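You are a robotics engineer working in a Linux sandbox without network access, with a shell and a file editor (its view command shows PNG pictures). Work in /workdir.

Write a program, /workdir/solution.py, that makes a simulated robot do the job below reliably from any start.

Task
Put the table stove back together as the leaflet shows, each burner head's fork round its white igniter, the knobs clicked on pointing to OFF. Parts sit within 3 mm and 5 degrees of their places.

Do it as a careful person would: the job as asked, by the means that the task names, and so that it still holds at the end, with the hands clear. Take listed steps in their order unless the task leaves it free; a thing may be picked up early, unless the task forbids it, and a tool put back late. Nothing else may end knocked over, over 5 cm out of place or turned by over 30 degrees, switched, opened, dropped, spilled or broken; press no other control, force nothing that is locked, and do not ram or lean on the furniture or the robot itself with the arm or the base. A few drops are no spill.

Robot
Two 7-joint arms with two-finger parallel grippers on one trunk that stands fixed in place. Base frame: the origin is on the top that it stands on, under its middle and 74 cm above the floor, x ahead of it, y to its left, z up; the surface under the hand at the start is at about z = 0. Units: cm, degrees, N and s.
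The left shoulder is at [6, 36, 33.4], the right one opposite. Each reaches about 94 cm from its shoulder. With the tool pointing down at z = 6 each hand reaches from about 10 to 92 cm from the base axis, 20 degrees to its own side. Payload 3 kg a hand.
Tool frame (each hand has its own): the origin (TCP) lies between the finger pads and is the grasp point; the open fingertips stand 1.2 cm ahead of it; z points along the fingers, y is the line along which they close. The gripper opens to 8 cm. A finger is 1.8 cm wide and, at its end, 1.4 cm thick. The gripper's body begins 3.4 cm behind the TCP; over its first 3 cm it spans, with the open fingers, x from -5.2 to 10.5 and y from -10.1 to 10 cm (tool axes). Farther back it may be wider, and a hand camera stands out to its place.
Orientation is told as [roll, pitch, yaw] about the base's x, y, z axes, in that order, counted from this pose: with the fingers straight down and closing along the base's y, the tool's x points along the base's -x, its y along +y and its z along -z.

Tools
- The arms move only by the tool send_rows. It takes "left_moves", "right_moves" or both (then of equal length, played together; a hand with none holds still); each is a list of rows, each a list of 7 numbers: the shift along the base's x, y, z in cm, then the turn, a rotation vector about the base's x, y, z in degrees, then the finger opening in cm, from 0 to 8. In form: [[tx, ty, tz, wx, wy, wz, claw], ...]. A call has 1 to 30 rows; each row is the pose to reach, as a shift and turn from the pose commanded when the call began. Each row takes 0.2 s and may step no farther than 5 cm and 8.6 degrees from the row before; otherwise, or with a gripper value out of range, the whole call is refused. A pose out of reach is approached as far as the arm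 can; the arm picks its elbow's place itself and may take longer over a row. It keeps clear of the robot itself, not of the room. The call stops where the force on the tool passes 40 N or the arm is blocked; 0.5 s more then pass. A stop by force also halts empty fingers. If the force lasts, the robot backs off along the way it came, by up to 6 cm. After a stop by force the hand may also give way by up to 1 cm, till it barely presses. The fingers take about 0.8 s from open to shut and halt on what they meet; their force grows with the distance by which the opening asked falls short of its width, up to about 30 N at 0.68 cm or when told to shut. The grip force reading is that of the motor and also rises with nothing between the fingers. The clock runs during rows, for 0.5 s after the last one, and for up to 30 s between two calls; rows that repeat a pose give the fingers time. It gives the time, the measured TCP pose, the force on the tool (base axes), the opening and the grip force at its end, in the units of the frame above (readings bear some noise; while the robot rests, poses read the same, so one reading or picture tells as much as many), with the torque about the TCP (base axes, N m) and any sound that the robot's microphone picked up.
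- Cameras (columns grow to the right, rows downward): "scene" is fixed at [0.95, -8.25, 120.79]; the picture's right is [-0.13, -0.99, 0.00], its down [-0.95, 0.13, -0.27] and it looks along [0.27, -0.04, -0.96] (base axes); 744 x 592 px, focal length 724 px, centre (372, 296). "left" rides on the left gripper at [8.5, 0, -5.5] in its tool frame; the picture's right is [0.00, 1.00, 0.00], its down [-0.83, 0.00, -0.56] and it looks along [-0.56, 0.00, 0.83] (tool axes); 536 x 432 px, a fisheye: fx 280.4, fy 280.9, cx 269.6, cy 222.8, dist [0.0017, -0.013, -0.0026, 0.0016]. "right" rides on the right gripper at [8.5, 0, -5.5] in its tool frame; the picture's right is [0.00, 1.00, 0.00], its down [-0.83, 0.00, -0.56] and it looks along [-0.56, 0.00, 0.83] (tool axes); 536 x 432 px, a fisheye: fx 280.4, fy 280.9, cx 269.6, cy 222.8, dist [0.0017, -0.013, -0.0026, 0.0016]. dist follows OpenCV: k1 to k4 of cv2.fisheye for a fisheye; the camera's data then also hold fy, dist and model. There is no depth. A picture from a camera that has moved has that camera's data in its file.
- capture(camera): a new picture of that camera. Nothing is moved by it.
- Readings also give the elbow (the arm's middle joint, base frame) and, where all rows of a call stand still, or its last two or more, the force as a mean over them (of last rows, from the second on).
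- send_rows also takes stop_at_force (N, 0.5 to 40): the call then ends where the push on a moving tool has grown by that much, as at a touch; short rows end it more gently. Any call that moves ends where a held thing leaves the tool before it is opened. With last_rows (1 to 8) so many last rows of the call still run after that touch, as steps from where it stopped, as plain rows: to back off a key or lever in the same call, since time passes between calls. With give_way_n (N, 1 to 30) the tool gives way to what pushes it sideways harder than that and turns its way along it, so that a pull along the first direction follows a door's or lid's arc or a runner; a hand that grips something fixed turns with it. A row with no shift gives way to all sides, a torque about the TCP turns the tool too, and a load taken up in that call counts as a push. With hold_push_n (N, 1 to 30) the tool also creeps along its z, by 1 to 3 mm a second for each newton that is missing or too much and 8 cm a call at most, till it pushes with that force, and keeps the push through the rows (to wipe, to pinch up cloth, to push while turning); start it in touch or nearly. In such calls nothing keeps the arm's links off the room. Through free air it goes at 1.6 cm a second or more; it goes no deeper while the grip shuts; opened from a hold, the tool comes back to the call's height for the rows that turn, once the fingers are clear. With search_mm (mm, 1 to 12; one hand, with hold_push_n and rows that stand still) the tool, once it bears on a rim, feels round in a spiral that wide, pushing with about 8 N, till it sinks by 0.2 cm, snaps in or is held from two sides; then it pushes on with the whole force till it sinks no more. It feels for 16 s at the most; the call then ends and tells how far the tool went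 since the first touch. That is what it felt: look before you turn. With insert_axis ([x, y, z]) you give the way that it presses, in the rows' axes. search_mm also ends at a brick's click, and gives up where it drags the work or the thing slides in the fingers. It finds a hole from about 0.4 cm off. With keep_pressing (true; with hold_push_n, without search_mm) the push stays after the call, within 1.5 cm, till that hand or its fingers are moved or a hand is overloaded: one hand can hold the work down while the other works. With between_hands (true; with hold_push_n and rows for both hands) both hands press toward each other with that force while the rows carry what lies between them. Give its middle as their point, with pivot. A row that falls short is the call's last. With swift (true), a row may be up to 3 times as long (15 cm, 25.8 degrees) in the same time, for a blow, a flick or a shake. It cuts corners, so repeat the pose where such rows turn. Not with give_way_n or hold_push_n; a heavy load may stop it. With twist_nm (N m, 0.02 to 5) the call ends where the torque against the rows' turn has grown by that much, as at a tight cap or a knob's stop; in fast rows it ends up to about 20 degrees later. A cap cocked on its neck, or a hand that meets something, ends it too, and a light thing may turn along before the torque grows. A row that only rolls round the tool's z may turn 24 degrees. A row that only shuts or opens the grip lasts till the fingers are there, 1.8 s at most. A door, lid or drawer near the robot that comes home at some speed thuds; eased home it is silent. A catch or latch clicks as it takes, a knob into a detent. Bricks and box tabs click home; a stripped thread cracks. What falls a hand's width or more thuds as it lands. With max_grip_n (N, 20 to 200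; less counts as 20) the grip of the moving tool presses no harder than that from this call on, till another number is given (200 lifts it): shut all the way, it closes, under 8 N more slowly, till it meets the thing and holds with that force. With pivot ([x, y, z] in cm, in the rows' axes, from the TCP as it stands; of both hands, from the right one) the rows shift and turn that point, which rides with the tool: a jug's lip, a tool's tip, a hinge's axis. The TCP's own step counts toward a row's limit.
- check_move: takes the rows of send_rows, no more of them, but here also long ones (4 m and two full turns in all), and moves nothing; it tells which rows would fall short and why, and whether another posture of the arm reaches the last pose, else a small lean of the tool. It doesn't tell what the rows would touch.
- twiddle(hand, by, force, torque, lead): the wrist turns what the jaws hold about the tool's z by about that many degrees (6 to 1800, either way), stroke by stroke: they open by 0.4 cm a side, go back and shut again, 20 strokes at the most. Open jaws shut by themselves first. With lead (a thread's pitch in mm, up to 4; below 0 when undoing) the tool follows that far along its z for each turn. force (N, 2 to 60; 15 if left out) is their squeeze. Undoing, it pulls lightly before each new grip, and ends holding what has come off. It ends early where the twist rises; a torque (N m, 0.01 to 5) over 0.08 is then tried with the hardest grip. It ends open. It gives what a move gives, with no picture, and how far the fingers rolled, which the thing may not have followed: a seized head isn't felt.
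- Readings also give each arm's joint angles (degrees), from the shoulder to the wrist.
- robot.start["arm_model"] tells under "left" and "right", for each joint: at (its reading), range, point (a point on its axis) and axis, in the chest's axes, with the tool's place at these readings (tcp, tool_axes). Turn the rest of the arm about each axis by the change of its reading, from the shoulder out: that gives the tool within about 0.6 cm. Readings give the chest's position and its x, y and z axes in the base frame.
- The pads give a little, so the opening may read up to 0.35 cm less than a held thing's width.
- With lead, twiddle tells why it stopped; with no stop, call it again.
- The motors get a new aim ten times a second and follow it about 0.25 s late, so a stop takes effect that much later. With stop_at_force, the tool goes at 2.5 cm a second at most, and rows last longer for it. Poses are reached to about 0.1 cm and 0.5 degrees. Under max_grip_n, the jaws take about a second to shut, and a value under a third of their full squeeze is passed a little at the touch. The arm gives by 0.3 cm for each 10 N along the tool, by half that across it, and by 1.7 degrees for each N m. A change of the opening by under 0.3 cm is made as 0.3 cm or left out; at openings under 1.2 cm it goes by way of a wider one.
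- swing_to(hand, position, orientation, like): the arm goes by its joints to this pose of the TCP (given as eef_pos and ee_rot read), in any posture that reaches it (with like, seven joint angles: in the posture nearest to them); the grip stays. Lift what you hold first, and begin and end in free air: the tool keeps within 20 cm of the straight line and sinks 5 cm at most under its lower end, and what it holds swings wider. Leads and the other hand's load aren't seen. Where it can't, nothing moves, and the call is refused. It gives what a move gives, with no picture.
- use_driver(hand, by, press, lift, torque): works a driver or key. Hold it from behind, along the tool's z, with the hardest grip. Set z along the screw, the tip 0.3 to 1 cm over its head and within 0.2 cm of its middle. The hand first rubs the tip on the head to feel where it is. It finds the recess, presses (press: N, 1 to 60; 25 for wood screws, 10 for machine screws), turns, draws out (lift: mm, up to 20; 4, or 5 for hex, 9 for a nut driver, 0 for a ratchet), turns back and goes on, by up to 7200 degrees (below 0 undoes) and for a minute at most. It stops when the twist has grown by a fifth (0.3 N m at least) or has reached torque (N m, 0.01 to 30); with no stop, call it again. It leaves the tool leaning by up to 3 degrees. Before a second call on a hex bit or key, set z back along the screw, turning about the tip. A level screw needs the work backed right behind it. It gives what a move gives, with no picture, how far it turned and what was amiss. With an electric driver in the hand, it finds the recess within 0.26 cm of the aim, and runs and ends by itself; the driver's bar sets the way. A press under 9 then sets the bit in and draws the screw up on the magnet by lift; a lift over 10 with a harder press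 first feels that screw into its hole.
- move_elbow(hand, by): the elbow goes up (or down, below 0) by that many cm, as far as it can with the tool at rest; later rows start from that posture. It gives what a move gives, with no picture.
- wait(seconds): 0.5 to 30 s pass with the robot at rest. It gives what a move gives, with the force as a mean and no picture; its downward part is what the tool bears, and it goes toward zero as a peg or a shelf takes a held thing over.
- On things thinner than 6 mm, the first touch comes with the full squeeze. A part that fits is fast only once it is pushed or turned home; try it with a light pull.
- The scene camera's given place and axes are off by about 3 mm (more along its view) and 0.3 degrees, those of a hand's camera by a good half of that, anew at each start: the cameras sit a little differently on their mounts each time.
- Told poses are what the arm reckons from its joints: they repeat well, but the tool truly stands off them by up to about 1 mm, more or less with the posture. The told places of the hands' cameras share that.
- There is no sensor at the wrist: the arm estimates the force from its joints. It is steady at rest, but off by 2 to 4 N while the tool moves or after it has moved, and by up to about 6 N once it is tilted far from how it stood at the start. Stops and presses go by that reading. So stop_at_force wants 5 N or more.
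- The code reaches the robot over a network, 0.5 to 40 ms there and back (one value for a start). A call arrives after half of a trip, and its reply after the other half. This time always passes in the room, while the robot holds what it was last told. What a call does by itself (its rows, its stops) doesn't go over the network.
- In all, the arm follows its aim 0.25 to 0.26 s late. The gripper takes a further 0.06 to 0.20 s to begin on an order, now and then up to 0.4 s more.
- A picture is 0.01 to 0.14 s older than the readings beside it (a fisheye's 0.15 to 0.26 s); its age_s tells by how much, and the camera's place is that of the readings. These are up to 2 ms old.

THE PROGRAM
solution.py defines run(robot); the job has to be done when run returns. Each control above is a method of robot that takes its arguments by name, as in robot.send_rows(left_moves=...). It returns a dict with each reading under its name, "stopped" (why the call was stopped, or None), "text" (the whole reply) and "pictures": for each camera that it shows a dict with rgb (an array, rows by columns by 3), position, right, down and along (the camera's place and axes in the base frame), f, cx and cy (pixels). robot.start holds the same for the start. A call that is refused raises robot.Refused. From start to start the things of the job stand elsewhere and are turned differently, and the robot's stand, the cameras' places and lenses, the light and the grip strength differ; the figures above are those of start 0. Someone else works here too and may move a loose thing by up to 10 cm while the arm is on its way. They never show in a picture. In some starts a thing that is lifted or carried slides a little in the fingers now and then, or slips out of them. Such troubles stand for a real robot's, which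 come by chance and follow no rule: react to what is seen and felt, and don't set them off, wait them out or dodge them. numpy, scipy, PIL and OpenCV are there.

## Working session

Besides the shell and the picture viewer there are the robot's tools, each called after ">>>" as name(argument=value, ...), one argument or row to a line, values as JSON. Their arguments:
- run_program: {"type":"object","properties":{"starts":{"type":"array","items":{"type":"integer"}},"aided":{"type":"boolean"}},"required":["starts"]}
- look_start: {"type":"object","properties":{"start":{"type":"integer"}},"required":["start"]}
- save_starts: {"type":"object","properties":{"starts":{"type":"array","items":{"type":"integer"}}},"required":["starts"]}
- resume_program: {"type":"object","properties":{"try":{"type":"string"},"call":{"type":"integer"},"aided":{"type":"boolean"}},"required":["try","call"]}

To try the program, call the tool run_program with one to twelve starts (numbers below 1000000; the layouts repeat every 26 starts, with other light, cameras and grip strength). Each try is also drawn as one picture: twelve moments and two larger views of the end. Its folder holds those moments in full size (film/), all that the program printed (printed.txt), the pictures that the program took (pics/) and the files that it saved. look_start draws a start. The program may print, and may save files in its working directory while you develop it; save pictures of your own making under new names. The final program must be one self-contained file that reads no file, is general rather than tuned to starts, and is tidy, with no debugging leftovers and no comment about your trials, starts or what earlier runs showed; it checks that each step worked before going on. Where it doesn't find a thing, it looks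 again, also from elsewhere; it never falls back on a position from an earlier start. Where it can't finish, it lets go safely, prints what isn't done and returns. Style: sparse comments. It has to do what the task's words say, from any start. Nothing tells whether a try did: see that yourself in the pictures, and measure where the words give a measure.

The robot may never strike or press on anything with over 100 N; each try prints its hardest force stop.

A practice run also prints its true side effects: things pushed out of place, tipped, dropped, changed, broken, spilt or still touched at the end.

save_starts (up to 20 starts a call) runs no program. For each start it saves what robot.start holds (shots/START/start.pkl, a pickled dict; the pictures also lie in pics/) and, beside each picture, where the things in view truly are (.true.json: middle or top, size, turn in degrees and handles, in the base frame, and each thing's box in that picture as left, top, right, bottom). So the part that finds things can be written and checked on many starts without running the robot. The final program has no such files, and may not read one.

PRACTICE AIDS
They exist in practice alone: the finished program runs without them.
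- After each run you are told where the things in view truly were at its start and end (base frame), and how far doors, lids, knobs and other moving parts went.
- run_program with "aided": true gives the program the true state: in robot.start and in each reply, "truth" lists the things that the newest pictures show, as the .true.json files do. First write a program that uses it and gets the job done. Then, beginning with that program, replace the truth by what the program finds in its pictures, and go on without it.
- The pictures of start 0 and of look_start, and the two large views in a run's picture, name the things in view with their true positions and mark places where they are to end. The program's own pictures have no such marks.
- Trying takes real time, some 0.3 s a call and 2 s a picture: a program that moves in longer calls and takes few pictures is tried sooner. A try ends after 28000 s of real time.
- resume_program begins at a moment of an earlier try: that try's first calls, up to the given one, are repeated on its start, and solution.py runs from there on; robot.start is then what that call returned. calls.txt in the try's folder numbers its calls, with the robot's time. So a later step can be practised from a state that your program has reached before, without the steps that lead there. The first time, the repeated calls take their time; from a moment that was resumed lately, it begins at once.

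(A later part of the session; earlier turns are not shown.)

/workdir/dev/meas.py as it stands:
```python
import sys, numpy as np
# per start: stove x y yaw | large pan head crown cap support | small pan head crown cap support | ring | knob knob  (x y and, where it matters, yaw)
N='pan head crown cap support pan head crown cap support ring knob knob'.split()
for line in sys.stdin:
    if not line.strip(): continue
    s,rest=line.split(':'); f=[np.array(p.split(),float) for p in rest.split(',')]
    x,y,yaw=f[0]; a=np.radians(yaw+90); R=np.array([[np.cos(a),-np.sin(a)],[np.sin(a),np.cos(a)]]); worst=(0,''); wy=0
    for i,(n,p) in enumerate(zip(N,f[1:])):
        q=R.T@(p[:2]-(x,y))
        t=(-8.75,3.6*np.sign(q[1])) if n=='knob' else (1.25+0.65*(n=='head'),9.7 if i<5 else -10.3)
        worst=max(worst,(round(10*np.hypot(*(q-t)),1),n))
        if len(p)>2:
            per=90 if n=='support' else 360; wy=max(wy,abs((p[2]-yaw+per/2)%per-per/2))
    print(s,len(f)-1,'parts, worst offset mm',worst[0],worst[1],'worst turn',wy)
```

```bash
cd /workdir; sed -n 1,420p solution.py
```

```text
"""Put the table stove together in the leaflet's order. Units: cm, degrees, N."""
from functools import cache
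from itertools import product

import cv2
import numpy as np
from scipy.optimize import linear_sum_assignment
from scipy.spatial.transform import Rotation

DOWN = np.diag([-1.0, 1.0, -1.0, 1.0])
OVER = np.diag([1.0, -1.0, -1.0, 1.0])
UP = np.array([0.0, 0.0, 1.0])
TIP = 1.2


class Trouble(Exception):
    """A step did not work out."""


class Refusal(Trouble):
    """The robot would not make a move."""


# ---------------------------------------------------------------- geometry

def about(axis, angle):
    c, s = np.cos(np.radians(angle)), np.sin(np.radians(angle))
    i, j = (axis + 1) % 3, (axis + 2) % 3
    m = np.zeros(np.shape(c) + (3, 3))
    m[..., axis, axis], m[..., i, i], m[..., j, j], m[..., j, i], m[..., i, j] = 1, c, c, s, -s
    return m


def frame(place=(0, 0, 0), turn=None):
    t = np.eye(4)
    t[:3, 3] = place
    if turn is not None:
        t[:3, :3] = turn
    return t


def flat(x, y, z=0.0, yaw=0.0):
    return frame((x, y, z), about(2, yaw))


def hand_pose(x, y, z, yaw=0.0, lean=0.0):
    return frame((x, y, z), about(2, yaw) @ about(1, -lean)) @ DOWN


def raised(t, height):
    return flat(0, 0, height) @ t


def apply(t, points):
    return np.asarray(points, float) @ t[:3, :3].T + t[:3, 3]


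def inverse(t):
    return frame(-t[:3, 3] @ t[:3, :3], t[:3, :3].T)


def nudge(v):
    return frame(v[:3], Rotation.from_rotvec(v[3:6], degrees=True).as_matrix())


def turn_vector(m):
    return Rotation.from_matrix(m[:3, :3]).as_rotvec(degrees=True)


def yaw_of(t):
    return np.degrees(np.arctan2(t[1, 0], t[0, 0]))


def tilt_of(t):
    return np.degrees(np.arccos(min(1.0, t[2, 2])))


def wrap(angle, period=360):
    return (angle + period / 2) % period - period / 2


def norm(v):
    return np.linalg.norm(v, axis=-1)


def unit(v):
    return v / (norm(v)[..., None] + 1e-12)


def dot(a, b):
    return (a * b).sum(-1)


def apart(a, b):
    return norm(a[:2, 3] - b[:2, 3])


def circle(radius, z, count):
    a = np.arange(count) * 2 * np.pi / count
    return np.stack([radius * np.cos(a), radius * np.sin(a), np.full(count, float(z))], 1)


# ---------------------------------------------------------------- shapes and their edges in pictures

def density(sight):
    """Edge points to the centimetre."""
    return np.clip(80 / norm(sight), 2.8, 8)


class Ring:
    """An upright tube. Without wall thickness it is just a bore."""

    def __init__(self, inner, outer, bottom, top, bevel=0.0, x=0.0, y=0.0):
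        self.inner, self.outer, self.bottom, self.top, self.bevel = inner, outer, bottom, top, bevel
        self.middle = np.array([x, y, 0.0])

    def edges(self, eye):
        """Rows of point, the two faces' normals, bevel."""
        rows, dense = [], density(eye - self.middle - self.top * UP)
        for radius, out in ((self.inner, -1), (self.outer, 1)):
            if radius <= (self.inner if out > 0 else 0):
                continue
            radial = circle(1, 0, 10 + int(6.3 * radius * dense))
            for z, up in ((self.top, 1), (self.bottom, -1)):
                rows.append(np.column_stack([self.middle + radius * radial + z * UP, out * radial, 0 * radial + up * UP,
                                             np.full(len(radial), self.bevel * (out > 0 and up > 0))]))
        away = (eye - self.middle) * (1, 1, 0)
        if self.inner < self.outer < norm(away):
            for side in (1, -1):
                turn = side * np.degrees(np.arccos(self.outer / norm(away)))
                at, front, back = (about(2, turn + side * a) @ unit(away) for a in (0, -45, 45))
                count = 3 + int((self.top - self.bottom) * dense)
                for z in np.linspace(self.bottom, self.top - self.bevel, count)[1:-1]:
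                    rows.append([*(self.middle + self.outer * at + z * UP), *front, *back, 0])
        return np.vstack(rows)

    def hides(self, points, rays, margin):
        if self.inner >= self.outer:
            return np.zeros(len(points), bool)
        p, d = (points - self.middle)[:, :2], rays[:, :2]
        ends = (np.array([[self.bottom - margin], [self.top + margin]]) - points[:, 2]) / (rays[:, 2] + 1e-9)
        a, b = np.maximum(ends.min(0), 0), np.minimum(ends.max(0), 1)
        near, first, last = (norm(p + t[:, None] * d) for t in (np.clip(-dot(p, d) / (dot(d, d) + 1e-9), a, b), a, b))
        return (a < b) & (near < self.outer + margin) & (np.maximum(first, last) > self.inner - margin)


class Box:
    def __init__(self, xs, ys, zs, bevel=0.0, yaw=0.0):
        self.bounds, self.bevel, self.turn = np.sort([xs, ys, zs]).T, bevel, about(2, yaw)

    def edges(self, eye):
        rows, dense = [], density(eye - self.turn @ self.bounds.mean(0))
        for i, a, b in product(range(3), (0, 1), (0, 1)):
            j, k = (i + 1) % 3, (i + 2) % 3
            low, high = self.bounds[:, i] + (self.bevel, -self.bevel)
            along = np.linspace(low, high, 2 + min(int((high - low) * dense), 70))[1:-1]
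            row = np.zeros((len(along), 10))
            row[:, i], row[:, j], row[:, k] = along, self.bounds[a, j], self.bounds[b, k]
            row[:, 3 + j], row[:, 6 + k] = 2 * a - 1, 2 * b - 1
            row[:, 9] = self.bevel * (row[:, 5] + row[:, 8] >= 0)
            rows.append(row)
        rows = np.vstack(rows)
        return np.column_stack([(rows[:, :9].reshape(-1, 3, 3) @ self.turn.T).reshape(-1, 9), rows[:, 9]])

    def hides(self, points, rays, margin):
        points, rays = points @ self.turn, rays @ self.turn
        ends = (self.bounds + [[-margin], [margin]] - points[:, None]) / (rays + 1e-9)[:, None]
        return np.maximum(ends.min(1).max(1), 0) < np.minimum(ends.max(1).min(1), 1)


def corners(shape, far=30):
    return np.vstack([solid.edges(far * UP) for solid in shape])[:, :3]


def blocked(points, ends, things, margin):
    """Which of the lines from the points to their ends pass through one of the things (shape and pose)."""
    hit = np.zeros(len(points), bool)
    for shape, pose in things:
        start, end = apply(inverse(pose), points), apply(inverse(pose), ends)
        for solid in shape:
            hit |= solid.hides(start, end - start, margin)
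    return hit


def outline(shape, eye, only=None):
    """Points of a shape's edges as they show from the eye, their directions and how much they count."""
    rows = np.vstack([solid.edges(eye) for solid in only or shape])
    corner, one, two, bevel = rows[:, :3], rows[:, 3:6], rows[:, 6:9], rows[:, 9:]
    along, ray = np.cross(one, two), unit(eye - corner)
    facing = (dot(one, ray) > 0.02).astype(int) + (dot(two, ray) > 0.02)
    grazing = unit(np.cross(along, ray))
    grazing *= np.sign(dot(grazing, one + two))[:, None]
    normal = np.where(facing[:, None] == 1, grazing, unit((one + two) * (1 + UP * (bevel > 0.3))))
    points = corner + bevel * (normal - one - two)
    weight = np.choose(facing, (0.0, 1.0, 0.4)) * (abs(dot(along, ray)) < 0.97)
    lifted = corner + 0.02 * normal
    for solid in shape:
        weight[solid.hides(lifted, eye - lifted, -0.015)] = 0
    return points, along, weight


def gripper_shape(gap):
    finger = (0.88, -0.05, 1.4, (-0.8, 1.2)), (0.75, 0.8, 2, (-1.7, -0.3)), (0.9, 1.3, 2.8, (-3.4, -1.4))
    return [Box((-2.6, 2.6), (-10.3, 10.3), (-12, -3.3))] + [
        Box((-x, x), (side * (gap / 2 + a), side * (gap / 2 + b)), zs) for side in (1, -1) for x, a, b, zs in finger]


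@cache
def gripper_points(opening):
    """The edges of the open fingers and the underside of the gripper's body, with some play."""
    fingers = corners(gripper_shape(opening - 0.5)[1:] + gripper_shape(opening + 0.2)[1:], 8)
    return np.vstack([fingers, grid((2, 0.5), (10, 0.5), (0, 1)) - 3.2 * UP])


def edge_tensor(image):
    gx, gy = (cv2.Sobel(image, -1, *d, scale=1 / 8) for d in ((1, 0), (0, 1)))
    return np.dstack([dot(gx, gx), dot(gx, gy), dot(gy, gy)])


def edge_field(tensor, blur, faint):
    """The edge at each pixel as a vector: twice its normal's angle, and its certainty."""
    xx, xy, yy = np.moveaxis(cv2.GaussianBlur(tensor, (0, 0), blur), -1, 0)
    return np.dstack([xx - yy, 2 * xy]) / (xx + yy + faint ** 2)[..., None]


def doubled(normal):
    return np.stack([normal[..., 0] ** 2 - normal[..., 1] ** 2, 2 * normal[..., 0] * normal[..., 1]], -1)


def camera_pose(picture):
    axes = np.column_stack([picture[k] for k in ("right", "down", "along")])
    return frame(picture["position"], Rotation.from_matrix(axes).as_matrix())


class View:
    """A picture from a hand's camera."""

    def __init__(self, picture, hand):
        self.hand, self.tool = hand, hand.pose
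        self.centre, self.focal = np.array([picture["cx"], picture["cy"]]), np.array([picture["f"], picture["fy"]])
        self.bend = np.append(picture["dist"][::-1], 1)
        self.screens = [(gripper_shape(hand.gap), self.tool)]
        self.image = cv2.GaussianBlur(np.asarray(picture["rgb"], np.float32) / 255, (0, 0), 0.7)
        self.tensor = edge_tensor(self.image)
        self.grain = np.sqrt(np.median(self.tensor[60:280, 100:-100, ::2].sum(-1)))
        self.faint = 1.5 * self.grain + 0.002
        self.fields, self.fresh = {}, np.ones(self.image.shape[:2], np.uint8)

    @property
    def camera(self):
        return self.tool @ self.hand.mount

    def pixels(self, seen):
        """Where points, given in the camera's frame, lie in the picture."""
        r = norm(seen[..., :2]) + 1e-9
        angle = np.arctan2(r, seen[..., 2])
        return self.centre + self.focal * seen[..., :2] * (angle * np.polyval(self.bend, angle ** 2) / r)[..., None]

    def project(self, points):
        return self.pixels(apply(inverse(self.camera), points))

    def inside(self, pixels):
        size = np.array(self.image.shape[1::-1])
        return ((pixels > 4) & (pixels < size - 5)).all(-1) & (norm(pixels - self.centre) < 0.52 * size[0])

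    def scale(self, point):
        """Pixels to the centimetre at a point."""
        return self.focal[0] / norm(point - self.camera[:3, 3])

    def sees(self, points, screens=()):
        hidden = blocked(points, self.camera[:3, 3], self.screens + list(screens), 0.08)
        pixels = self.project(points)
        inside = self.inside(pixels)
        x, y = (pixels * inside[:, None]).round().astype(int).T
        return inside & ~hidden & (self.fresh[y, x] > 0)

    def wipe(self, things):
        """Leave the edges of known things (shape and pose) out from now on."""
        traces = [Trace(self, *thing, things[:i] + things[i + 1:]) for i, thing in enumerate(things)]
        for (_, pose), trace in zip(things, traces):
            for x, y in self.project(apply(pose, trace.points)):
                cv2.circle(self.fresh, (round(x), round(y)), 3, 0, -1)
        self.tensor, self.fields = self.tensor * self.fresh[..., None], {}
        return self

    def field(self, blur):
        if blur not in self.fields:
            self.fields[blur] = edge_field(self.tensor, blur, self.faint)
        return self.fields[blur]


def sample(image, pixels):
    where = pixels.reshape(-1, pixels.shape[-2], 2).astype(np.float32)
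    return cv2.remap(image, where, None, cv2.INTER_LINEAR).reshape(pixels.shape[:-1] + image.shape[2:])


class Trace:
    """The edges of a shape that a view should show, with the shape near the given pose."""

    def __init__(self, view, shape, pose, screens=(), most=900, only=None):
        points, along, weight = outline(shape, apply(inverse(pose), view.camera[:3, 3]), only)
        whole = weight.sum()
        keep = np.flatnonzero((weight > 0) & view.sees(apply(pose, points), screens))
        self.share = weight[keep].sum() / (whole + 1e-9)
        keep = keep[np.linspace(0, len(keep) - 1, min(most, len(keep))).astype(int)]
        self.view, self.points, self.along, self.weight = view, points[keep], along[keep], weight[keep]

    def lines(self, relative):
        """Pixels and normals of the edges, for poses of the shape in the camera's frame."""
        turn, place = np.swapaxes(relative[..., :3, :3], -1, -2), relative[..., None, :3, 3]
        pixels = self.view.pixels(self.points @ turn + place)
        ahead = unit(self.view.pixels((self.points + 0.01 * self.along) @ turn + place) - pixels)
        return pixels, ahead[..., ::-1] * (1, -1)

    def scores(self, poses, blur=0.8):
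        """How well the picture's edges agree with each pose, from 0 to 1."""
        if len(self.points) < 8:
            return np.zeros(poses.shape[:-2])
        pixels, normal = self.lines(inverse(self.view.camera) @ poses)
        return dot(sample(self.view.field(blur), pixels), doubled(normal)) @ self.weight / self.weight.sum()

    def snap(self, relative, reach):
        """Tie each point to the likeliest edge within reach pixels."""
        pixels, self.normal = self.lines(relative)
        self.found, self.trust = pixels, np.zeros(len(pixels))
        if len(pixels):
            steps = np.arange(-reach - 1, reach + 1.1, 0.5)
            line = pixels[:, None] + steps[:, None] * self.normal[:, None]
            side = (self.normal[:, ::-1] * (1.2, -1.2))[:, None]
            colour = sum(sample(self.view.image, line + k * side) for k in (-1, 0, 1)) / 3
            slope = norm(colour[:, 2:] - colour[:, :-2])
            before, at, after, steps = slope[:, :-2], slope[:, 1:-1], slope[:, 2:], steps[2:-2]
            trust = ((at >= before) & (at > after)) * at ** 2 / (at ** 2 + self.view.faint ** 2)
            best = np.arange(len(at)), (trust * at ** 0.3 * np.exp(-(steps / reach) ** 2)).argmax(1)
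            fine = 0.25 * (before - after)[best] / np.minimum((before - 2 * at + after)[best], -1e-9)
            self.found = pixels + (steps[best[1]] + fine.clip(-0.25, 0.25))[:, None] * self.normal
            self.trust = trust[best] * self.weight

    def misses(self, relative):
        return dot(self.view.pixels(apply(relative, self.points)) - self.found, self.normal)


def adjust(traces, relatives, spread, start, reaches, snap=True):
    """Fit the numbers v, from which relatives(v) makes each trace's pose in its camera's frame, to the edges."""
    spread, v = np.asarray(spread, float), np.array(start, float)
    free = np.flatnonzero(spread)

    def misses(v):
        return np.concatenate([trace.misses(relative) for trace, relative in zip(traces, relatives(v))])

    for reach in reaches:
        for trace, relative in zip(traces, relatives(v)):
            if snap:
                trace.snap(relative, reach)
        trust, miss = np.concatenate([trace.trust for trace in traces]), misses(v)
        slope = np.column_stack([(misses(v + 1e-3 * np.eye(len(v))[i]) - miss) / 1e-3 for i in free])
        step, prior = np.zeros(len(free)), spread[free] ** -2
        for _ in range(6):
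            weighted = slope.T * trust / (1 + ((miss + slope @ step) / (0.3 * reach)) ** 2) * 0.3
            step = -np.linalg.solve(weighted @ slope + np.diag(prior), weighted @ miss + prior * v[free])
        v[free] += step
    return v


def refine(views, shape, pose, spread, screens=(), start=np.zeros(6), reaches=(3, 2, 1.5, 1.5), tail=np.eye(4)):
    """Fit a shape that lies at pose @ tail; spread tells how far the pose may be off. Gives its place and score."""
    traces = [Trace(view, shape, pose @ nudge(start) @ tail, screens) for view in views]
    v = adjust(traces, lambda v: [inverse(view.camera) @ pose @ nudge(v) @ tail for view in views],
               spread, start, reaches)
    pose = pose @ nudge(v) @ tail
    counts = [trace.weight.sum() + 1e-9 for trace in traces]
    return pose, np.average([trace.scores(pose) for trace in traces], weights=counts)


def grid(*axes):
    """All combinations of steps; each axis is (how far either way, step)."""
    steps = [np.arange(-int(far / step), int(far / step) + 1) * step for far, step in axes]
    return np.stack(np.meshgrid(*steps, indexing="ij"), -1).reshape(-1, len(axes))


def nudges(v):
    poses = np.tile(np.eye(4), (len(v), 1, 1))
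    poses[:, :3, 3], poses[:, :3, :3] = v[:, :3], Rotation.from_rotvec(v[:, 3:], degrees=True).as_matrix()
    return poses


def search(view, shape, pose, far, screens=()):
    """The shift of a shape, within far, at which its edges show best."""
    trace = Trace(view, shape, pose, screens, 150)
    v = np.pad(grid(*[(far, 1.2 / view.scale(pose[:3, 3]))] * 2), ((0, 0), (0, 4)))
    return v[(trace.scores(pose @ nudges(v)) - 0.05 * (norm(v) / far) ** 2).argmax()]


def hunt(views, shape, pose, spread, screens=(), tail=np.eye(4)):
    """Like refine, but from the best of many guesses."""
    chance, spread, fits = np.random.default_rng(0), np.array(spread, float), []
    guesses = chance.normal(size=(2500, 6)) * spread * chance.uniform(0, 2, (2500, 1))
    traces = [Trace(view, shape, pose @ tail, screens, 100) for view in views]
    fine = max(view.scale((pose @ tail)[:3, 3]) for view in views) / 20

    def ranked(v, traces, blur):
        scores = sum(trace.scores(pose @ nudges(v) @ tail, blur) for trace in traces) / len(traces)
        return v[np.argsort(0.02 * norm(v / (spread + 1e-9)) - scores)]

    guesses, starts = ranked(guesses, traces, 3 if fine > 0.8 else 2), [np.zeros(6)]
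    while len(guesses) and len(starts) < 6:
        starts.append(guesses[0])
        guesses = guesses[norm((guesses - guesses[0]) / (spread + 1e-9)) > 1]
    for v in starts:
        if v.any():
            traces = [Trace(view, shape, pose @ nudge(v) @ tail, screens, 100) for view in views]
            for blur, part in ((2, 0.3), (2, 0.15), (1.3, 0.08)):
                v = ranked(v + chance.normal(size=(250, 6)) * spread * part * chance.random((250, 1)), traces, blur)[0]
        found, score = refine(views, shape, pose, spread, screens, v, tail=tail)
        fits.append((score - 0.02 * norm(v / (spread + 1e-9)) - 0.04 * v.any(), found, score))
    return max(fits, key=lambda fit: fit[0])[1:]


# ---------------------------------------------------------------- the stove and its parts
# A part's frame has its origin under its middle and x towards its igniter hole, fork or pointer.
```

>>> run_program(
  starts=[1033,1034,1035,1036,1037,1038,1039,1040,1041,1042,1043,1044],
)

```text
start 1033: the program ran to its end; ended at 660 s after 420 calls; force stops 0; side effects: none; picture: runs/035_start1033/film.png
truly, at the start (base frame, cm): table stove middle [43.2, -8.2, 4.0], turned -88.0 degrees; large drip pan middle [31.0, 24.0, 0.7], turned -167.0 degrees; large burner head middle [25.8, 38.4, 0.9], turned -60.0 degrees; large flame crown middle [23.8, -3.0, 0.6], turned -100.0 degrees; large burner cap middle [43.6, 41.8, 0.7], turned 8.0 degrees; large pan support middle [55.6, 22.6, 2.6], turned -87.0 degrees; small drip pan middle [26.8, -40.0, 0.7], turned 149.0 degrees; small burner head middle [12.9, -48.9, 0.9], turned 28.0 degrees; small flame crown middle [16.9, -21.8, 0.6], turned 133.0 degrees; small burner cap middle [38.6, -48.7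, 0.7], turned 109.0 degrees; small pan support middle [52.6, -38.9, 2.6], turned 154.0 degrees; coffee pot ring middle [8.2, -16.4, 0.6], turned -168.0 degrees; gas knob middle [23.2, 7.3, 1.4], turned 1.0 degrees; gas knob middle [16.2, 5.5, 1.4], turned 103.0 degrees; leaflet middle [67.4, -8.0, 13.3], turned -90.0 degrees
truly, at the end (base frame, cm): table stove middle [43.2, -8.2, 4.0], turned -88.0 degrees; large drip pan middle [44.1, 1.5, 6.7], turned -87.0 degrees; large burner head middle [44.9, 1.6, 7.2], turned -88.0 degrees; large flame crown middle [44.1, 1.5, 8.2], turned -83.0 degrees; large burner cap middle [44.2, 1.5, 8.9], turned -95.0 degrees; large pan support middle [44.1, 1.6, 8.6], turned -88.0 degrees; small drip pan middle [44.9, -18.5, 6.7], turned -87.0 degrees; small burner head middle [45.5, -18.4, 7.2], turned -88.0 degrees; small flame crown middle [44.8, -18.3, 8.2], turned 149.0 degrees; small burner cap middle [44.9, -18.4, 8.9], turned 141.0 degrees; small pan support middle [44.9, -18.4, 8.6], turned -88.0 degrees; coffee pot ring middle [45.0, -18.4, 11.1], turned 167.0 degrees; gas knob middle [34.6, -12.1, 7.5], turned -88.0 degrees; gas knob middle [34.4, -4.9, 7.5], turned -88.0 degrees
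The stove is together.

start 1034: the program ran to its end; ended at 882 s after 544 calls; force stops 0; side effects: none; picture: runs/035_start1034/film.png
truly, at the start (base frame, cm): table stove middle [34.7, 7.5, 4.0], turned -92.0 degrees; large drip pan middle [21.7, 41.4, 0.7], turned 161.0 degrees; large burner head middle [30.9, 57.6, 0.9], turned -126.0 degrees; large flame crown middle [14.4, -7.3, 0.6], turned 168.0 degrees; large burner cap middle [55.8, 49.1, 0.7], turned -177.0 degrees; large pan support middle [42.2, 37.0, 2.6], turned -94.0 degrees; small drip pan middle [21.4, -25.3, 0.7], turned -174.0 degrees; small burner head middle [24.6, -40.1, 0.9], turned 105.0 degrees; small flame crown middle [17.0, 24.0, 0.6], turned 17.0 degrees; small burner cap middle [36.0, -34.1, 0.7], turned 162.0 degrees; small pan support middle [38.7, -21.4, 2.6], turned 174.0 degrees; coffee pot ring middle [17.1, 3.1, 0.6], turned 159.0 degrees; gas knob middle [17.1, 15.6, 1.4], turned 71.0 degrees; gas knob middle [6.3, 10.8, 1.4], turned 97.0 degrees; leaflet middle [60.1, 3.3, 13.3], turned -88.0 degrees
truly, at the end (base frame, cm): table stove middle [34.7, 7.5, 4.0], turned -92.0 degrees; large drip pan middle [36.1, 17.2, 6.7], turned -92.0 degrees; large burner head middle [36.9, 17.1, 7.2], turned -92.0 degrees; large flame crown middle [36.3, 17.2, 8.2], turned -179.0 degrees; large burner cap middle [36.3, 17.1, 8.9], turned 151.0 degrees; large pan support middle [36.3, 17.1, 8.6], turned 178.0 degrees; small drip pan middle [35.7, -3.0, 6.7], turned -92.0 degrees; small burner head middle [36.2, -2.9, 7.2], turned -91.0 degrees; small flame crown middle [35.5, -3.0, 8.2], turned -43.0 degrees; small burner cap middle [35.5, -2.9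, 8.9], turned 131.0 degrees; small pan support middle [35.7, -2.8, 8.6], turned 88.0 degrees; coffee pot ring middle [35.6, -2.8, 11.1], turned 172.0 degrees; gas knob middle [26.0, 11.3, 7.5], turned -92.0 degrees; gas knob middle [25.8, 4.1, 7.5], turned -91.0 degrees
Trying again: the small flame crown is no longer where it was.
Trying again: the small flame crown does not go home.
Trying again: the small flame crown does not go home.
The stove is together.

start 1035: the program ran to its end; ended at 795 s after 490 calls; force stops 0; side effects: none; picture: runs/035_start1035/film.png
truly, at the start (base frame, cm): table stove middle [43.6, -16.6, 4.0], turned -88.0 degrees; large drip pan middle [20.1, 10.5, 0.7], turned 144.0 degrees; large burner head middle [42.2, 33.6, 0.9], turned -9.0 degrees; large flame crown middle [24.9, -26.3, 0.6], turned -65.0 degrees; large burner cap middle [34.4, 11.3, 0.7], turned -173.0 degrees; large pan support middle [47.0, 13.8, 2.6], turned -90.0 degrees; small drip pan middle [38.2, -50.7, 0.7], turned -179.0 degrees; small burner head middle [45.1, -69.6, 0.9], turned 128.0 degrees; small flame crown middle [21.9, -7.6, 0.6], turned -143.0 degrees; small burner cap middle [46.7, -62.2, 0.7], turned -98.0 degrees; small pan support middle [54.7, -48.1, 2.6], turned -5.0 degrees; coffee pot ring middle [12.4, -8.9, 0.6], turned 117.0 degrees; gas knob middle [32.6, -40.5, 1.4], turned 65.0 degrees; gas knob middle [17.5, -41.2, 1.4], turned -66.0 degrees; leaflet middle [67.6, -16.8, 13.3], turned -90.0 degrees
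truly, at the end (base frame, cm): table stove middle [43.6, -16.6, 4.0], turned -88.0 degrees; large drip pan middle [44.5, -6.8, 6.7], turned -86.0 degrees; large burner head middle [45.2, -6.9, 7.2], turned -89.0 degrees; large flame crown middle [44.6, -6.9, 8.2], turned -18.0 degrees; large burner cap middle [44.6, -6.9, 8.9], turned 174.0 degrees; large pan support middle [44.6, -6.8, 8.6], turned 2.0 degrees; small drip pan middle [45.1, -26.9, 6.7], turned -88.0 degrees; small burner head middle [45.7, -26.9, 7.2], turned -88.0 degrees; small flame crown middle [45.1, -27.0, 8.2], turned -126.0 degrees; small burner cap middle [45.1, -27.0, 8.9], turned -21.0 degrees; small pan support middle [45.1, -26.8, 8.6], turned 2.0 degrees; coffee pot ring middle [45.1, -26.8, 11.1], turned 134.0 degrees; gas knob middle [34.7, -13.2, 7.5], turned -88.0 degrees; gas knob middle [34.9, -20.4, 7.5], turned -88.0 degrees
Trying again: the small drip pan is no longer where it was.
Trying again: the gas knob has to be taken another way.
Trying again: the gas knob has to be taken another way.
The stove is together.

start 1036: the program ran to its end; ended at 758 s after 470 calls; force stops 0; side effects: none; picture: runs/035_start1036/film.png
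truly, at the start (base frame, cm): table stove middle [40.5, 0.2, 4.0], turned -92.0 degrees; large drip pan middle [32.9, 46.0, 0.7], turned -174.0 degrees; large flame crown middle [13.6, -3.8, 0.6], turned -129.0 degrees; large burner cap middle [46.3, 54.3, 0.7], turned -75.0 degrees; large pan support middle [54.4, 37.3, 2.6], turned -29.0 degrees; small drip pan middle [37.4, -28.0, 0.7], turned 0.0 degrees; small burner head middle [42.6, -38.7, 0.9], turned -113.0 degrees; small flame crown middle [39.3, 29.9, 0.6], turned -66.0 degrees; small burner cap middle [29.2, -40.5, 0.7], turned 19.0 degrees; small pan support middle [59.4, -34.6, 2.6], turned -46.0 degrees; coffee pot ring middle [18.6, 14.2, 0.6], turned -9.0 degrees; gas knob middle [20.5, 26.7, 1.4], turned -18.0 degrees; gas knob middle [20.1, -30.8, 1.4], turned -89.0 degrees; leaflet middle [67.3, 2.9, 13.3], turned -89.0 degrees
truly, at the end (base frame, cm): table stove middle [40.5, 0.2, 4.0], turned -92.0 degrees; large drip pan middle [42.0, 9.8, 6.7], turned -92.0 degrees; large burner head middle [42.8, 9.8, 7.2], turned -92.0 degrees; large flame crown middle [42.1, 9.8, 8.2], turned -56.0 degrees; large burner cap middle [42.1, 9.8, 8.9], turned -108.0 degrees; large pan support middle [42.1, 9.8, 8.6], turned -92.0 degrees; small drip pan middle [41.5, -10.1, 6.7], turned -93.0 degrees; small burner head middle [42.2, -10.2, 7.2], turned -92.0 degrees; small flame crown middle [41.5, -10.2, 8.2], turned -38.0 degrees; small burner cap middle [41.5, -10.3, 8.9], turned -73.0 degrees; small pan support middle [41.5, -10.2, 8.6], turned 88.0 degrees; coffee pot ring middle [41.6, -10.2, 11.1], turned -56.0 degrees; gas knob middle [31.9, 4.0, 7.5], turned -92.0 degrees; gas knob middle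 [31.7, -3.1, 7.5], turned -92.0 degrees
Trying again: the large drip pan is no longer where it was.
Trying again: the gas knob has to be taken another way.
The stove is together.

start 1037: the program ran to its end; ended at 626 s after 412 calls; force stops 0; side effects: none; picture: runs/035_start1037/film.png
truly, at the start (base frame, cm): table stove middle [41.3, 2.5, 4.0], turned -88.0 degrees; large drip pan middle [22.9, 32.7, 0.7], turned 93.0 degrees; large burner head middle [35.4, 38.2, 0.9], turned 89.0 degrees; large flame crown middle [20.1, 0.3, 0.6], turned -140.0 degrees; large burner cap middle [44.4, 53.8, 0.7], turned 131.0 degrees; large pan support middle [51.3, 35.1, 2.6], turned -76.0 degrees; small drip pan middle [24.8, -32.8, 0.7], turned 5.0 degrees; small burner head middle [32.5, -47.7, 0.9], turned 143.0 degrees; small flame crown middle [12.7, 10.6, 0.6], turned 130.0 degrees; small burner cap middle [48.2, -42.4, 0.7], turned 171.0 degrees; small pan support middle [43.1, -28.5, 2.6], turned -106.0 degrees; coffee pot ring middle [23.0, -9.5, 0.6], turned -9.0 degrees; gas knob middle [27.5, -22.5, 1.4], turned -111.0 degrees; gas knob middle [22.2, 9.6, 1.4], turned -36.0 degrees; leaflet middle [65.8, 2.6, 13.3], turned -90.0 degrees
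truly, at the end (base frame, cm): table stove middle [41.3, 2.5, 4.0], turned -88.0 degrees; large drip pan middle [42.2, 12.3, 6.7], turned -89.0 degrees; large burner head middle [42.9, 12.3, 7.2], turned -87.0 degrees; large flame crown middle [42.2, 12.3, 8.2], turned -153.0 degrees; large burner cap middle [42.2, 12.3, 8.9], turned 103.0 degrees; large pan support middle [42.3, 12.2, 8.6], turned -178.0 degrees; small drip pan middle [42.9, -7.8, 6.7], turned -88.0 degrees; small burner head middle [43.7, -7.7, 7.2], turned -88.0 degrees; small flame crown middle [43.1, -7.7, 8.2], turned -3.0 degrees; small burner cap middle [43.0, -7.7, 8.9], turned -172.0 degrees; small pan support middle [43.0, -7.8, 8.6], turned 2.0 degrees; coffee pot ring middle [43.0, -7.8, 11.1], turned -21.0 degrees; gas knob middle [32.7, -1.4, 7.5], turned -88.0 degrees; gas knob middle [32.4, 5.8, 7.5], turned -88.0 degrees
The stove is together.

start 1038: the program ran to its end; ended at 684 s after 444 calls; force stops 0; side effects: none; picture: runs/035_start1038/film.png
truly, at the start (base frame, cm): table stove middle [40.9, -20.5, 4.0], turned -93.0 degrees; large drip pan middle [15.6, 17.1, 0.7], turned 0.0 degrees; large burner head middle [51.3, 26.0, 0.9], turned -138.0 degrees; large flame crown middle [21.3, -63.0, 0.6], turned 126.0 degrees; large burner cap middle [60.9, 23.6, 0.7], turned 83.0 degrees; large pan support middle [47.4, 10.9, 2.6], turned -91.0 degrees; small drip pan middle [33.0, -50.5, 0.7], turned -176.0 degrees; small burner head middle [40.9, -71.8, 0.9], turned -141.0 degrees; small flame crown middle [20.2, -20.1, 0.6], turned -126.0 degrees; small burner cap middle [36.5, -62.7, 0.7], turned 52.0 degrees; small pan support middle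 [53.6, -51.0, 2.6], turned -65.0 degrees; coffee pot ring middle [22.9, 0.0, 0.6], turned 77.0 degrees; gas knob middle [32.3, 6.1, 1.4], turned 117.0 degrees; gas knob middle [23.0, -35.5, 1.4], turned 146.0 degrees; leaflet middle [66.6, -17.8, 13.3], turned -89.0 degrees
truly, at the end (base frame, cm): table stove middle [40.9, -20.5, 4.0], turned -93.0 degrees; large drip pan middle [42.8, -10.9, 6.7], turned -93.0 degrees; large burner head middle [43.4, -11.0, 7.2], turned -94.0 degrees; large flame crown middle [42.7, -11.0, 8.2], turned -13.0 degrees; large burner cap middle [42.6, -11.1, 8.9], turned 35.0 degrees; large pan support middle [42.8, -10.9, 8.6], turned 176.0 degrees; small drip pan middle [41.5, -30.8, 6.7], turned -94.0 degrees; small burner head middle [42.1, -30.9, 7.2], turned -94.0 degrees; small flame crown middle [41.4, -30.9, 8.2], turned -98.0 degrees; small burner cap middle [41.4, -30.9, 8.9], turned 93.0 degrees; small pan support middle [41.5, -30.9, 8.6], turned -4.0 degrees; coffee pot ring middle [41.5, -30.8, 11.1], turned -17.0 degrees; gas knob middle [31.9, -23.5, 7.5], turned -94.0 degrees; gas knob middle [32.4, -16.4, 7.5], turned -94.0 degrees
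Trying again: the gas knob has to be taken another way.
The stove is together.

start 1039: the program ran to its end; ended at 707 s after 460 calls; force stops 0; side effects: none; picture: runs/035_start1039/film.png
truly, at the start (base frame, cm): table stove middle [41.8, 2.0, 4.0], turned -90.0 degrees; large drip pan middle [22.2, 32.4, 0.7], turned 37.0 degrees; large burner head middle [32.3, 48.1, 0.9], turned 50.0 degrees; large flame crown middle [15.7, -10.5, 0.6], turned 16.0 degrees; large burner cap middle [51.3, 55.0, 0.7], turned 27.0 degrees; large pan support middle [59.5, 36.1, 2.6], turned -47.0 degrees; small drip pan middle [56.5, -27.1, 0.7], turned -94.0 degrees; small burner head middle [33.3, -34.2, 0.9], turned 151.0 degrees; small flame crown middle [24.5, -6.8, 0.6], turned 4.0 degrees; small burner cap middle [38.0, -24.4, 0.7], turned 34.0 degrees; small pan support middle [56.5, -43.2, 2.6], turned 14.0 degrees; coffee pot ring middle [6.4, -17.3, 0.6], turned 123.0 degrees; gas knob middle [18.9, 15.2, 1.4], turned 102.0 degrees; gas knob middle [25.7, 4.2, 1.4], turned 98.0 degrees; leaflet middle [66.1, 1.6, 13.3], turned -93.0 degrees
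truly, at the end (base frame, cm): table stove middle [41.7, 2.0, 4.0], turned -90.0 degrees; large drip pan middle [43.1, 11.8, 6.7], turned -90.0 degrees; large burner head middle [43.6, 11.7, 7.2], turned -90.0 degrees; large flame crown middle [43.1, 11.7, 8.2], turned 74.0 degrees; large burner cap middle [43.0, 11.7, 8.9], turned 147.0 degrees; large pan support middle [43.1, 11.7, 8.6], turned 180.0 degrees; small drip pan middle [43.1, -8.3, 6.7], turned -90.0 degrees; small burner head middle [43.7, -8.3, 7.2], turned -90.0 degrees; small flame crown middle [43.0, -8.3, 8.2], turned 19.0 degrees; small burner cap middle [43.0, -8.4, 8.9], turned 49.0 degrees; small pan support middle [43.0, -8.3, 8.6], turned 180.0 degrees; coffee pot ring middle [43.0, -8.3, 11.1], turned 78.0 degrees; gas knob middle [33.0, 5.6, 7.5], turned -90.0 degrees; gas knob middle [33.0, -1.6, 7.5], turned -90.0 degrees
Trying again: the large burner cap does not go home.
The stove is together.

start 1040: the program ran to its end; ended at 707 s after 457 calls; force stops 0; side effects: none; picture: runs/035_start1040/film.png
truly, at the start (base frame, cm): table stove middle [42.4, -6.1, 4.0], turned -92.0 degrees; large drip pan middle [12.2, 17.1, 0.7], turned -132.0 degrees; large burner head middle [38.6, 41.6, 0.9], turned -65.0 degrees; large flame crown middle [45.0, -39.8, 0.6], turned -4.0 degrees; large burner cap middle [52.0, 36.7, 0.7], turned 11.0 degrees; large pan support middle [52.7, 23.4, 2.6], turned -174.0 degrees; small drip pan middle [28.1, -51.1, 0.7], turned 109.0 degrees; small burner head middle [57.1, -61.2, 0.9], turned 167.0 degrees; small flame crown middle [22.6, -20.2, 0.6], turned 88.0 degrees; small burner cap middle [49.0, -29.8,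 0.7], turned 84.0 degrees; small pan support middle [63.3, -38.6, 2.6], turned -4.0 degrees; coffee pot ring middle [23.0, -29.6, 0.6], turned -96.0 degrees; gas knob middle [12.2, -12.2, 1.4], turned 127.0 degrees; gas knob middle [37.0, -36.2, 1.4], turned 57.0 degrees; leaflet middle [67.2, -7.9, 13.3], turned -91.0 degrees
truly, at the end (base frame, cm): table stove middle [42.4, -6.1, 4.0], turned -92.0 degrees; large drip pan middle [44.1, 3.7, 6.7], turned -92.0 degrees; large burner head middle [44.7, 3.5, 7.2], turned -92.0 degrees; large flame crown middle [44.1, 3.6, 8.2], turned 114.0 degrees; large burner cap middle [44.0, 3.6, 8.9], turned -21.0 degrees; large pan support middle [44.1, 3.6, 8.6], turned 88.0 degrees; small drip pan middle [43.3, -16.3, 6.7], turned -93.0 degrees; small burner head middle [43.9, -16.4, 7.2], turned -92.0 degrees; small flame crown middle [43.3, -16.4, 8.2], turned 105.0 degrees; small burner cap middle [43.3, -16.4, 8.9], turned 113.0 degrees; small pan support middle [43.3, -16.4, 8.6], turned 88.0 degrees; coffee pot ring middle [43.3, -16.4, 11.1], turned -9.0 degrees; gas knob middle [33.8, -2.1, 7.5], turned -92.0 degrees; gas knob middle [33.5, -9.3, 7.5], turned -92.0 degrees
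Trying again: the small drip pan is no longer where it was.
The stove is together.

start 1041: the program ran to its end; ended at 792 s after 493 calls; force stops 0; side effects: none; picture: runs/035_start1041/film.png
truly, at the start (base frame, cm): table stove middle [41.8, 2.0, 4.0], turned -90.0 degrees; large drip pan middle [28.9, 33.3, 0.7], turned 108.0 degrees; large burner head middle [28.2, 52.2, 0.9], turned 56.0 degrees; large flame crown middle [24.4, -2.2, 0.6], turned -178.0 degrees; large burner cap middle [47.0, 53.1, 0.7], turned -171.0 degrees; large pan support middle [50.3, 34.7, 2.6], turned -104.0 degrees; small drip pan middle [29.9, -27.9, 0.7], turned -122.0 degrees; small burner head middle [36.5, -51.2, 0.9], turned 96.0 degrees; small flame crown middle [14.1, 9.2, 0.6], turned 151.0 degrees; small burner cap middle [39.0, -43.0, 0.7], turned -84.0 degrees; small pan support middle [54.4, -35.9, 2.6], turned 112.0 degrees; coffee pot ring middle [12.4, -7.0, 0.6], turned 160.0 degrees; gas knob middle [22.4, 14.9, 1.4], turned -124.0 degrees; gas knob middle [17.7, -16.6, 1.4], turned -20.0 degrees; leaflet middle [65.8, -0.7, 13.3], turned -88.0 degrees
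truly, at the end (base frame, cm): table stove middle [41.7, 2.0, 4.0], turned -90.0 degrees; large drip pan middle [43.1, 11.6, 6.7], turned -90.0 degrees; large burner head middle [43.7, 11.7, 7.2], turned -90.0 degrees; large flame crown middle [43.1, 11.6, 8.2], turned -42.0 degrees; large burner cap middle [43.1, 11.6, 8.9], turned -51.0 degrees; large pan support middle [43.1, 11.7, 8.6], turned 90.0 degrees; small drip pan middle [43.0, -8.3, 6.7], turned -91.0 degrees; small burner head middle [43.7, -8.3, 7.2], turned -91.0 degrees; small flame crown middle [43.0, -8.3, 8.2], turned 30.0 degrees; small burner cap middle [42.9, -8.2, 8.9], turned -9.0 degrees; small pan support middle [43.0, -8.2, 8.6], turned 180.0 degrees; coffee pot ring middle [43.1, -8.2, 11.1], turned -110.0 degrees; gas knob middle [33.0, 5.6, 7.5], turned -90.0 degrees; gas knob middle [33.0, -1.6, 7.5], turned -90.0 degrees
Trying again: the large burner head is no longer where it was.
Trying again: the small burner head has to be taken another way.
The stove is together.

start 1042: the program ran to its end; ended at 805 s after 472 calls; force stops 0; side effects: none; picture: runs/035_start1042/film.png
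truly, at the start (base frame, cm): table stove middle [41.8, 2.0, 4.0], turned -90.0 degrees; large drip pan middle [21.6, 34.4, 0.7], turned -126.0 degrees; large burner head middle [37.1, 54.4, 0.9], turned 49.0 degrees; large flame crown middle [14.6, -16.7, 0.6], turned -91.0 degrees; large burner cap middle [52.7, 48.5, 0.7], turned 17.0 degrees; large pan support middle [41.3, 33.0, 2.6], turned -89.0 degrees; small drip pan middle [31.9, -33.4, 0.7], turned -13.0 degrees; small burner head middle [43.6, -21.6, 0.9], turned 78.0 degrees; small flame crown middle [16.2, 12.8, 0.6], turned 117.0 degrees; small burner cap middle [57.9, -43.0, 0.7], turned 137.0 degrees; small pan support middle [61.0, -30.0, 2.6], turned 2.0 degrees; coffee pot ring middle [24.4, -7.4, 0.6], turned 87.0 degrees; gas knob middle [23.0, 10.4, 1.4], turned 58.0 degrees; gas knob middle [29.7, -22.6, 1.4], turned -57.0 degrees; leaflet middle [66.1, 6.0, 13.3], turned -88.0 degrees
truly, at the end (base frame, cm): table stove middle [41.8, 2.0, 4.0], turned -90.0 degrees; large drip pan middle [43.0, 11.7, 6.7], turned -90.0 degrees; large burner head middle [43.7, 11.7, 7.2], turned -90.0 degrees; large flame crown middle [43.0, 11.8, 8.2], turned -46.0 degrees; large burner cap middle [43.0, 11.8, 8.9], turned -73.0 degrees; large pan support middle [43.1, 11.7, 8.6], turned 180.0 degrees; small drip pan middle [43.0, -8.3, 6.7], turned -90.0 degrees; small burner head middle [43.6, -8.2, 7.2], turned -90.0 degrees; small flame crown middle [43.0, -8.3, 8.2], turned 23.0 degrees; small burner cap middle [43.1, -8.4, 8.9], turned -148.0 degrees; small pan support middle [43.1, -8.2, 8.6], turned 180.0 degrees; coffee pot ring middle [43.0, -8.3, 11.1], turned 103.0 degrees; gas knob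 middle [33.0, 5.6, 7.5], turned -90.0 degrees; gas knob middle [33.0, -1.6, 7.5], turned -90.0 degrees
Trying again: the small burner head slipped out of the fingers.
Trying again: the large pan support slipped out of the fingers.
The stove is together.

start 1043: the program ran to its end; ended at 723 s after 450 calls; force stops 0; side effects: none; picture: runs/035_start1043/film.png
truly, at the start (base frame, cm): table stove middle [41.8, -8.0, 4.0], turned -90.0 degrees; large drip pan middle [12.6, 10.8, 0.7], turned 171.0 degrees; large burner head middle [27.1, 32.3, 0.9], turned -178.0 degrees; large flame crown middle [16.9, -26.1, 0.6], turned 66.0 degrees; large burner cap middle [26.9, 17.9, 0.7], turned 110.0 degrees; large pan support middle [48.5, 22.0, 2.6], turned -92.0 degrees; small drip pan middle [30.7, -39.8, 0.7], turned 11.0 degrees; small burner head middle [16.6, -43.4, 0.9], turned 19.0 degrees; small flame crown middle [14.2, -9.9, 0.6], turned 18.0 degrees; small burner cap middle [37.6, -58.5, 0.7], turned -72.0 degrees; small pan support middle [57.7, -37.7, 2.6], turned 87.0 degrees; coffee pot ring middle [24.1, -12.9, 0.6], turned -87.0 degrees; gas knob middle [25.0, -26.4, 1.4], turned -161.0 degrees; gas knob middle [41.9, -33.6, 1.4], turned -11.0 degrees; leaflet middle [67.4, -8.0, 13.3], turned -90.0 degrees
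truly, at the end (base frame, cm): table stove middle [41.8, -8.0, 4.0], turned -90.0 degrees; large drip pan middle [43.1, 1.7, 6.7], turned -89.0 degrees; large burner head middle [43.7, 1.7, 7.2], turned -90.0 degrees; large flame crown middle [43.1, 1.7, 8.2], turned 24.0 degrees; large burner cap middle [43.1, 1.7, 8.9], turned 95.0 degrees; large pan support middle [43.0, 1.7, 8.6], turned 180.0 degrees; small drip pan middle [42.9, -18.3, 6.7], turned -90.0 degrees; small burner head middle [43.7, -18.3, 7.2], turned -89.0 degrees; small flame crown middle [43.0, -18.3, 8.2], turned 48.0 degrees; small burner cap middle [43.0, -18.3, 8.9], turned 18.0 degrees; small pan support middle [43.0, -18.3, 8.6], turned 0.0 degrees; coffee pot ring middle [43.1, -18.4, 11.1], turned -73.0 degrees; gas knob middle [33.0, -11.6, 7.5], turned -90.0 degrees; gas knob middle [33.0, -4.4, 7.5], turned -90.0 degrees
Trying again: the large flame crown is no longer where it was.
The stove is together.

start 1044: the program ran to its end; ended at 1008 s after 556 calls; force stops 0; side effects: none; picture: runs/035_start1044/film.png
truly, at the start (base frame, cm): table stove middle [43.3, -0.3, 4.0], turned -88.0 degrees; large drip pan middle [21.2, 32.9, 0.7], turned -170.0 degrees; large burner head middle [47.2, 49.8, 0.9], turned 83.0 degrees; large flame crown middle [17.8, -18.6, 0.6], turned 62.0 degrees; large burner cap middle [58.6, 44.9, 0.7], turned -115.0 degrees; large pan support middle [46.2, 31.3, 2.6], turned 175.0 degrees; small drip pan middle [34.1, -31.7, 0.7], turned 6.0 degrees; small burner head middle [33.4, -43.9, 0.9], turned -4.0 degrees; small flame crown middle [17.1, 18.8, 0.6], turned 174.0 degrees; small burner cap middle [50.8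, -49.0, 0.7], turned -62.0 degrees; small pan support middle [49.6, -33.9, 2.6], turned -12.0 degrees; coffee pot ring middle [19.1, 7.2, 0.6], turned -29.0 degrees; gas knob middle [15.6, -7.4, 1.4], turned -17.0 degrees; gas knob middle [26.1, -15.5, 1.4], turned -59.0 degrees; leaflet middle [67.6, 0.1, 13.3], turned -90.0 degrees
truly, at the end (base frame, cm): table stove middle [43.3, -0.3, 4.0], turned -88.0 degrees; large drip pan middle [44.3, 9.3, 6.7], turned -89.0 degrees; large burner head middle [45.0, 9.4, 7.2], turned -88.0 degrees; large flame crown middle [44.3, 9.4, 8.2], turned 95.0 degrees; large burner cap middle [44.3, 9.4, 8.9], turned -159.0 degrees; large pan support middle [44.4, 9.4, 8.6], turned -178.0 degrees; small drip pan middle [44.8, -10.5, 6.7], turned -93.0 degrees; small burner head middle [45.6, -10.6, 7.2], turned -88.0 degrees; small flame crown middle [44.9, -10.6, 8.2], turned 100.0 degrees; small burner cap middle [44.9, -10.6, 8.9], turned -16.0 degrees; small pan support middle [45.0, -10.7, 8.6], turned -178.0 degrees; coffee pot ring middle [45.0, -10.7, 11.1], turned -103.0 degrees; gas knob middle [34.7, -4.2, 7.5], turned -88.0 degrees; gas knob middle [34.5, 3.0, 7.5], turned -89.0 degrees
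Trying again: the small drip pan slipped out of the fingers.
Trying again: the small burner head slipped out of the fingers.
Trying again: the small burner head is no longer where it was.
Trying again: the large pan support slipped out of the fingers.
The stove is together.
```

```bash
cd /workdir; python3 dev/meas.py <<'E'
1033:43.2 -8.2 -88,44.1 1.5 -87,44.9 1.6 -88,44.1 1.5,44.2 1.5,44.1 1.6 -88,44.9 -18.5 -87,45.5 -18.4 -88,44.8 -18.3,44.9 -18.4,44.9 -18.4 -88,45.0 -18.4,34.6 -12.1 -88,34.4 -4.9 -88
1034:34.7 7.5 -92,36.1 17.2 -92,36.9 17.1 -92,36.3 17.2,36.3 17.1,36.3 17.1 178,35.7 -3.0 -92,36.2 -2.9 -91,35.5 -3.0,35.5 -2.9,35.7 -2.8 88,35.6 -2.8,26.0 11.3 -92,25.8 4.1 -91
1035:43.6 -16.6 -88,44.5 -6.8 -86,45.2 -6.9 -89,44.6 -6.9,44.6 -6.9,44.6 -6.8 2,45.1 -26.9 -88,45.7 -26.9 -88,45.1 -27.0,45.1 -27.0,45.1 -26.8 2,45.1 -26.8,34.7 -13.2 -88,34.9 -20.4 -88
1036:40.5 0.2 -92,42.0 9.8 -92,42.8 9.8 -92,42.1 9.8,42.1 9.8,42.1 9.8 -92,41.5 -10.1 -93,42.2 -10.2 -92,41.5 -10.2,41.5 -10.3,41.5 -10.2 88,41.6 -10.2,31.9 4.0 -92,31.7 -3.1 -92
1037:41.3 2.5 -88,42.2 12.3 -89,42.9 12.3 -87,42.2 12.3,42.2 12.3,42.3 12.2 -178,42.9 -7.8 -88,43.7 -7.7 -88,43.1 -7.7,43.0 -7.7,43.0 -7.8 2,43.0 -7.8,32.7 -1.4 -88,32.4 5.8 -88
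1038:40.9 -20.5 -93,42.8 -10.9 -93,43.4 -11.0 -94,42.7 -11.0,42.6 -11.1,42.8 -10.9 176,41.5 -30.8 -94,42.1 -30.9 -94,41.4 -30.9,41.4 -30.9,41.5 -30.9 -4,41.5 -30.8,31.9 -23.5 -94,32.4 -16.4 -94
1039:41.7 2.0 -90,43.1 11.8 -90,43.6 11.7 -90,43.1 11.7,43.0 11.7,43.1 11.7 180,43.1 -8.3 -90,43.7 -8.3 -90,43.0 -8.3,43.0 -8.4,43.0 -8.3 180,43.0 -8.3,33.0 5.6 -90,33.0 -1.6 -90
1040:42.4 -6.1 -92,44.1 3.7 -92,44.7 3.5 -92,44.1 3.6,44.0 3.6,44.1 3.6 88,43.3 -16.3 -93,43.9 -16.4 -92,43.3 -16.4,43.3 -16.4,43.3 -16.4 88,43.3 -16.4,33.8 -2.1 -92,33.5 -9.3 -92
1041:41.7 2.0 -90,43.1 11.6 -90,43.7 11.7 -90,43.1 11.6,43.1 11.6,43.1 11.7 90,43.0 -8.3 -91,43.7 -8.3 -91,43.0 -8.3,42.9 -8.2,43.0 -8.2 180,43.1 -8.2,33.0 5.6 -90,33.0 -1.6 -90
1042:41.8 2.0 -90,43.0 11.7 -90,43.7 11.7 -90,43.0 11.8,43.0 11.8,43.1 11.7 180,43.0 -8.3 -90,43.6 -8.2 -90,43.0 -8.3,43.1 -8.4,43.1 -8.2 180,43.0 -8.3,33.0 5.6 -90,33.0 -1.6 -90
1043:41.8 -8.0 -90,43.1 1.7 -89,43.7 1.7 -90,43.1 1.7,43.1 1.7,43.0 1.7 180,42.9 -18.3 -90,43.7 -18.3 -89,43.0 -18.3,43.0 -18.3,43.0 -18.3 0,43.1 -18.4,33.0 -11.6 -90,33.0 -4.4 -90
1044:43.3 -0.3 -88,44.3 9.3 -89,45.0 9.4 -88,44.3 9.4,44.3 9.4,44.4 9.4 -178,44.8 -10.5 -93,45.6 -10.6 -88,44.9 -10.6,44.9 -10.6,45.0 -10.7 -178,45.0 -10.7,34.7 -4.2 -88,34.5 3.0 -89
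E
cat runs/035_start1044/printed.txt; ls runs/035_start1044 runs/035_start1044/film
```

```text
1033 13 parts, worst offset mm 2.0 ring worst turn 1.0
1034 13 parts, worst offset mm 2.0 pan worst turn 1.0
1035 13 parts, worst offset mm 1.9 crown worst turn 2.0
1036 13 parts, worst offset mm 2.2 ring worst turn 1.0
1037 13 parts, worst offset mm 2.0 crown worst turn 1.0
1038 13 parts, worst offset mm 2.3 cap worst turn 1.0
1039 13 parts, worst offset mm 1.8 pan worst turn 0
1040 13 parts, worst offset mm 1.9 pan worst turn 1.0
1041 13 parts, worst offset mm 1.8 ring worst turn 1.0
1042 13 parts, worst offset mm 1.4 head worst turn 0
1043 13 parts, worst offset mm 1.5 pan worst turn 1.0
1044 13 parts, worst offset mm 1.9 support worst turn 5.0
Trying again: the small drip pan slipped out of the fingers.
Trying again: the small burner head slipped out of the fingers.
Trying again: the small burner head is no longer where it was.
Trying again: the large pan support slipped out of the fingers.
The stove is together.
runs/035_start1044:
calls.txt
film
film.png
pics
printed.txt
solution.py

runs/035_start1044/film:
00_0s.png
01_22s.png
02_62s.png
03_111s.png
04_143s.png
05_204s.png
06_296s.png
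07_388s.png
08_535s.png
09_661s.png
10_862s.png
11_1008s.png
```

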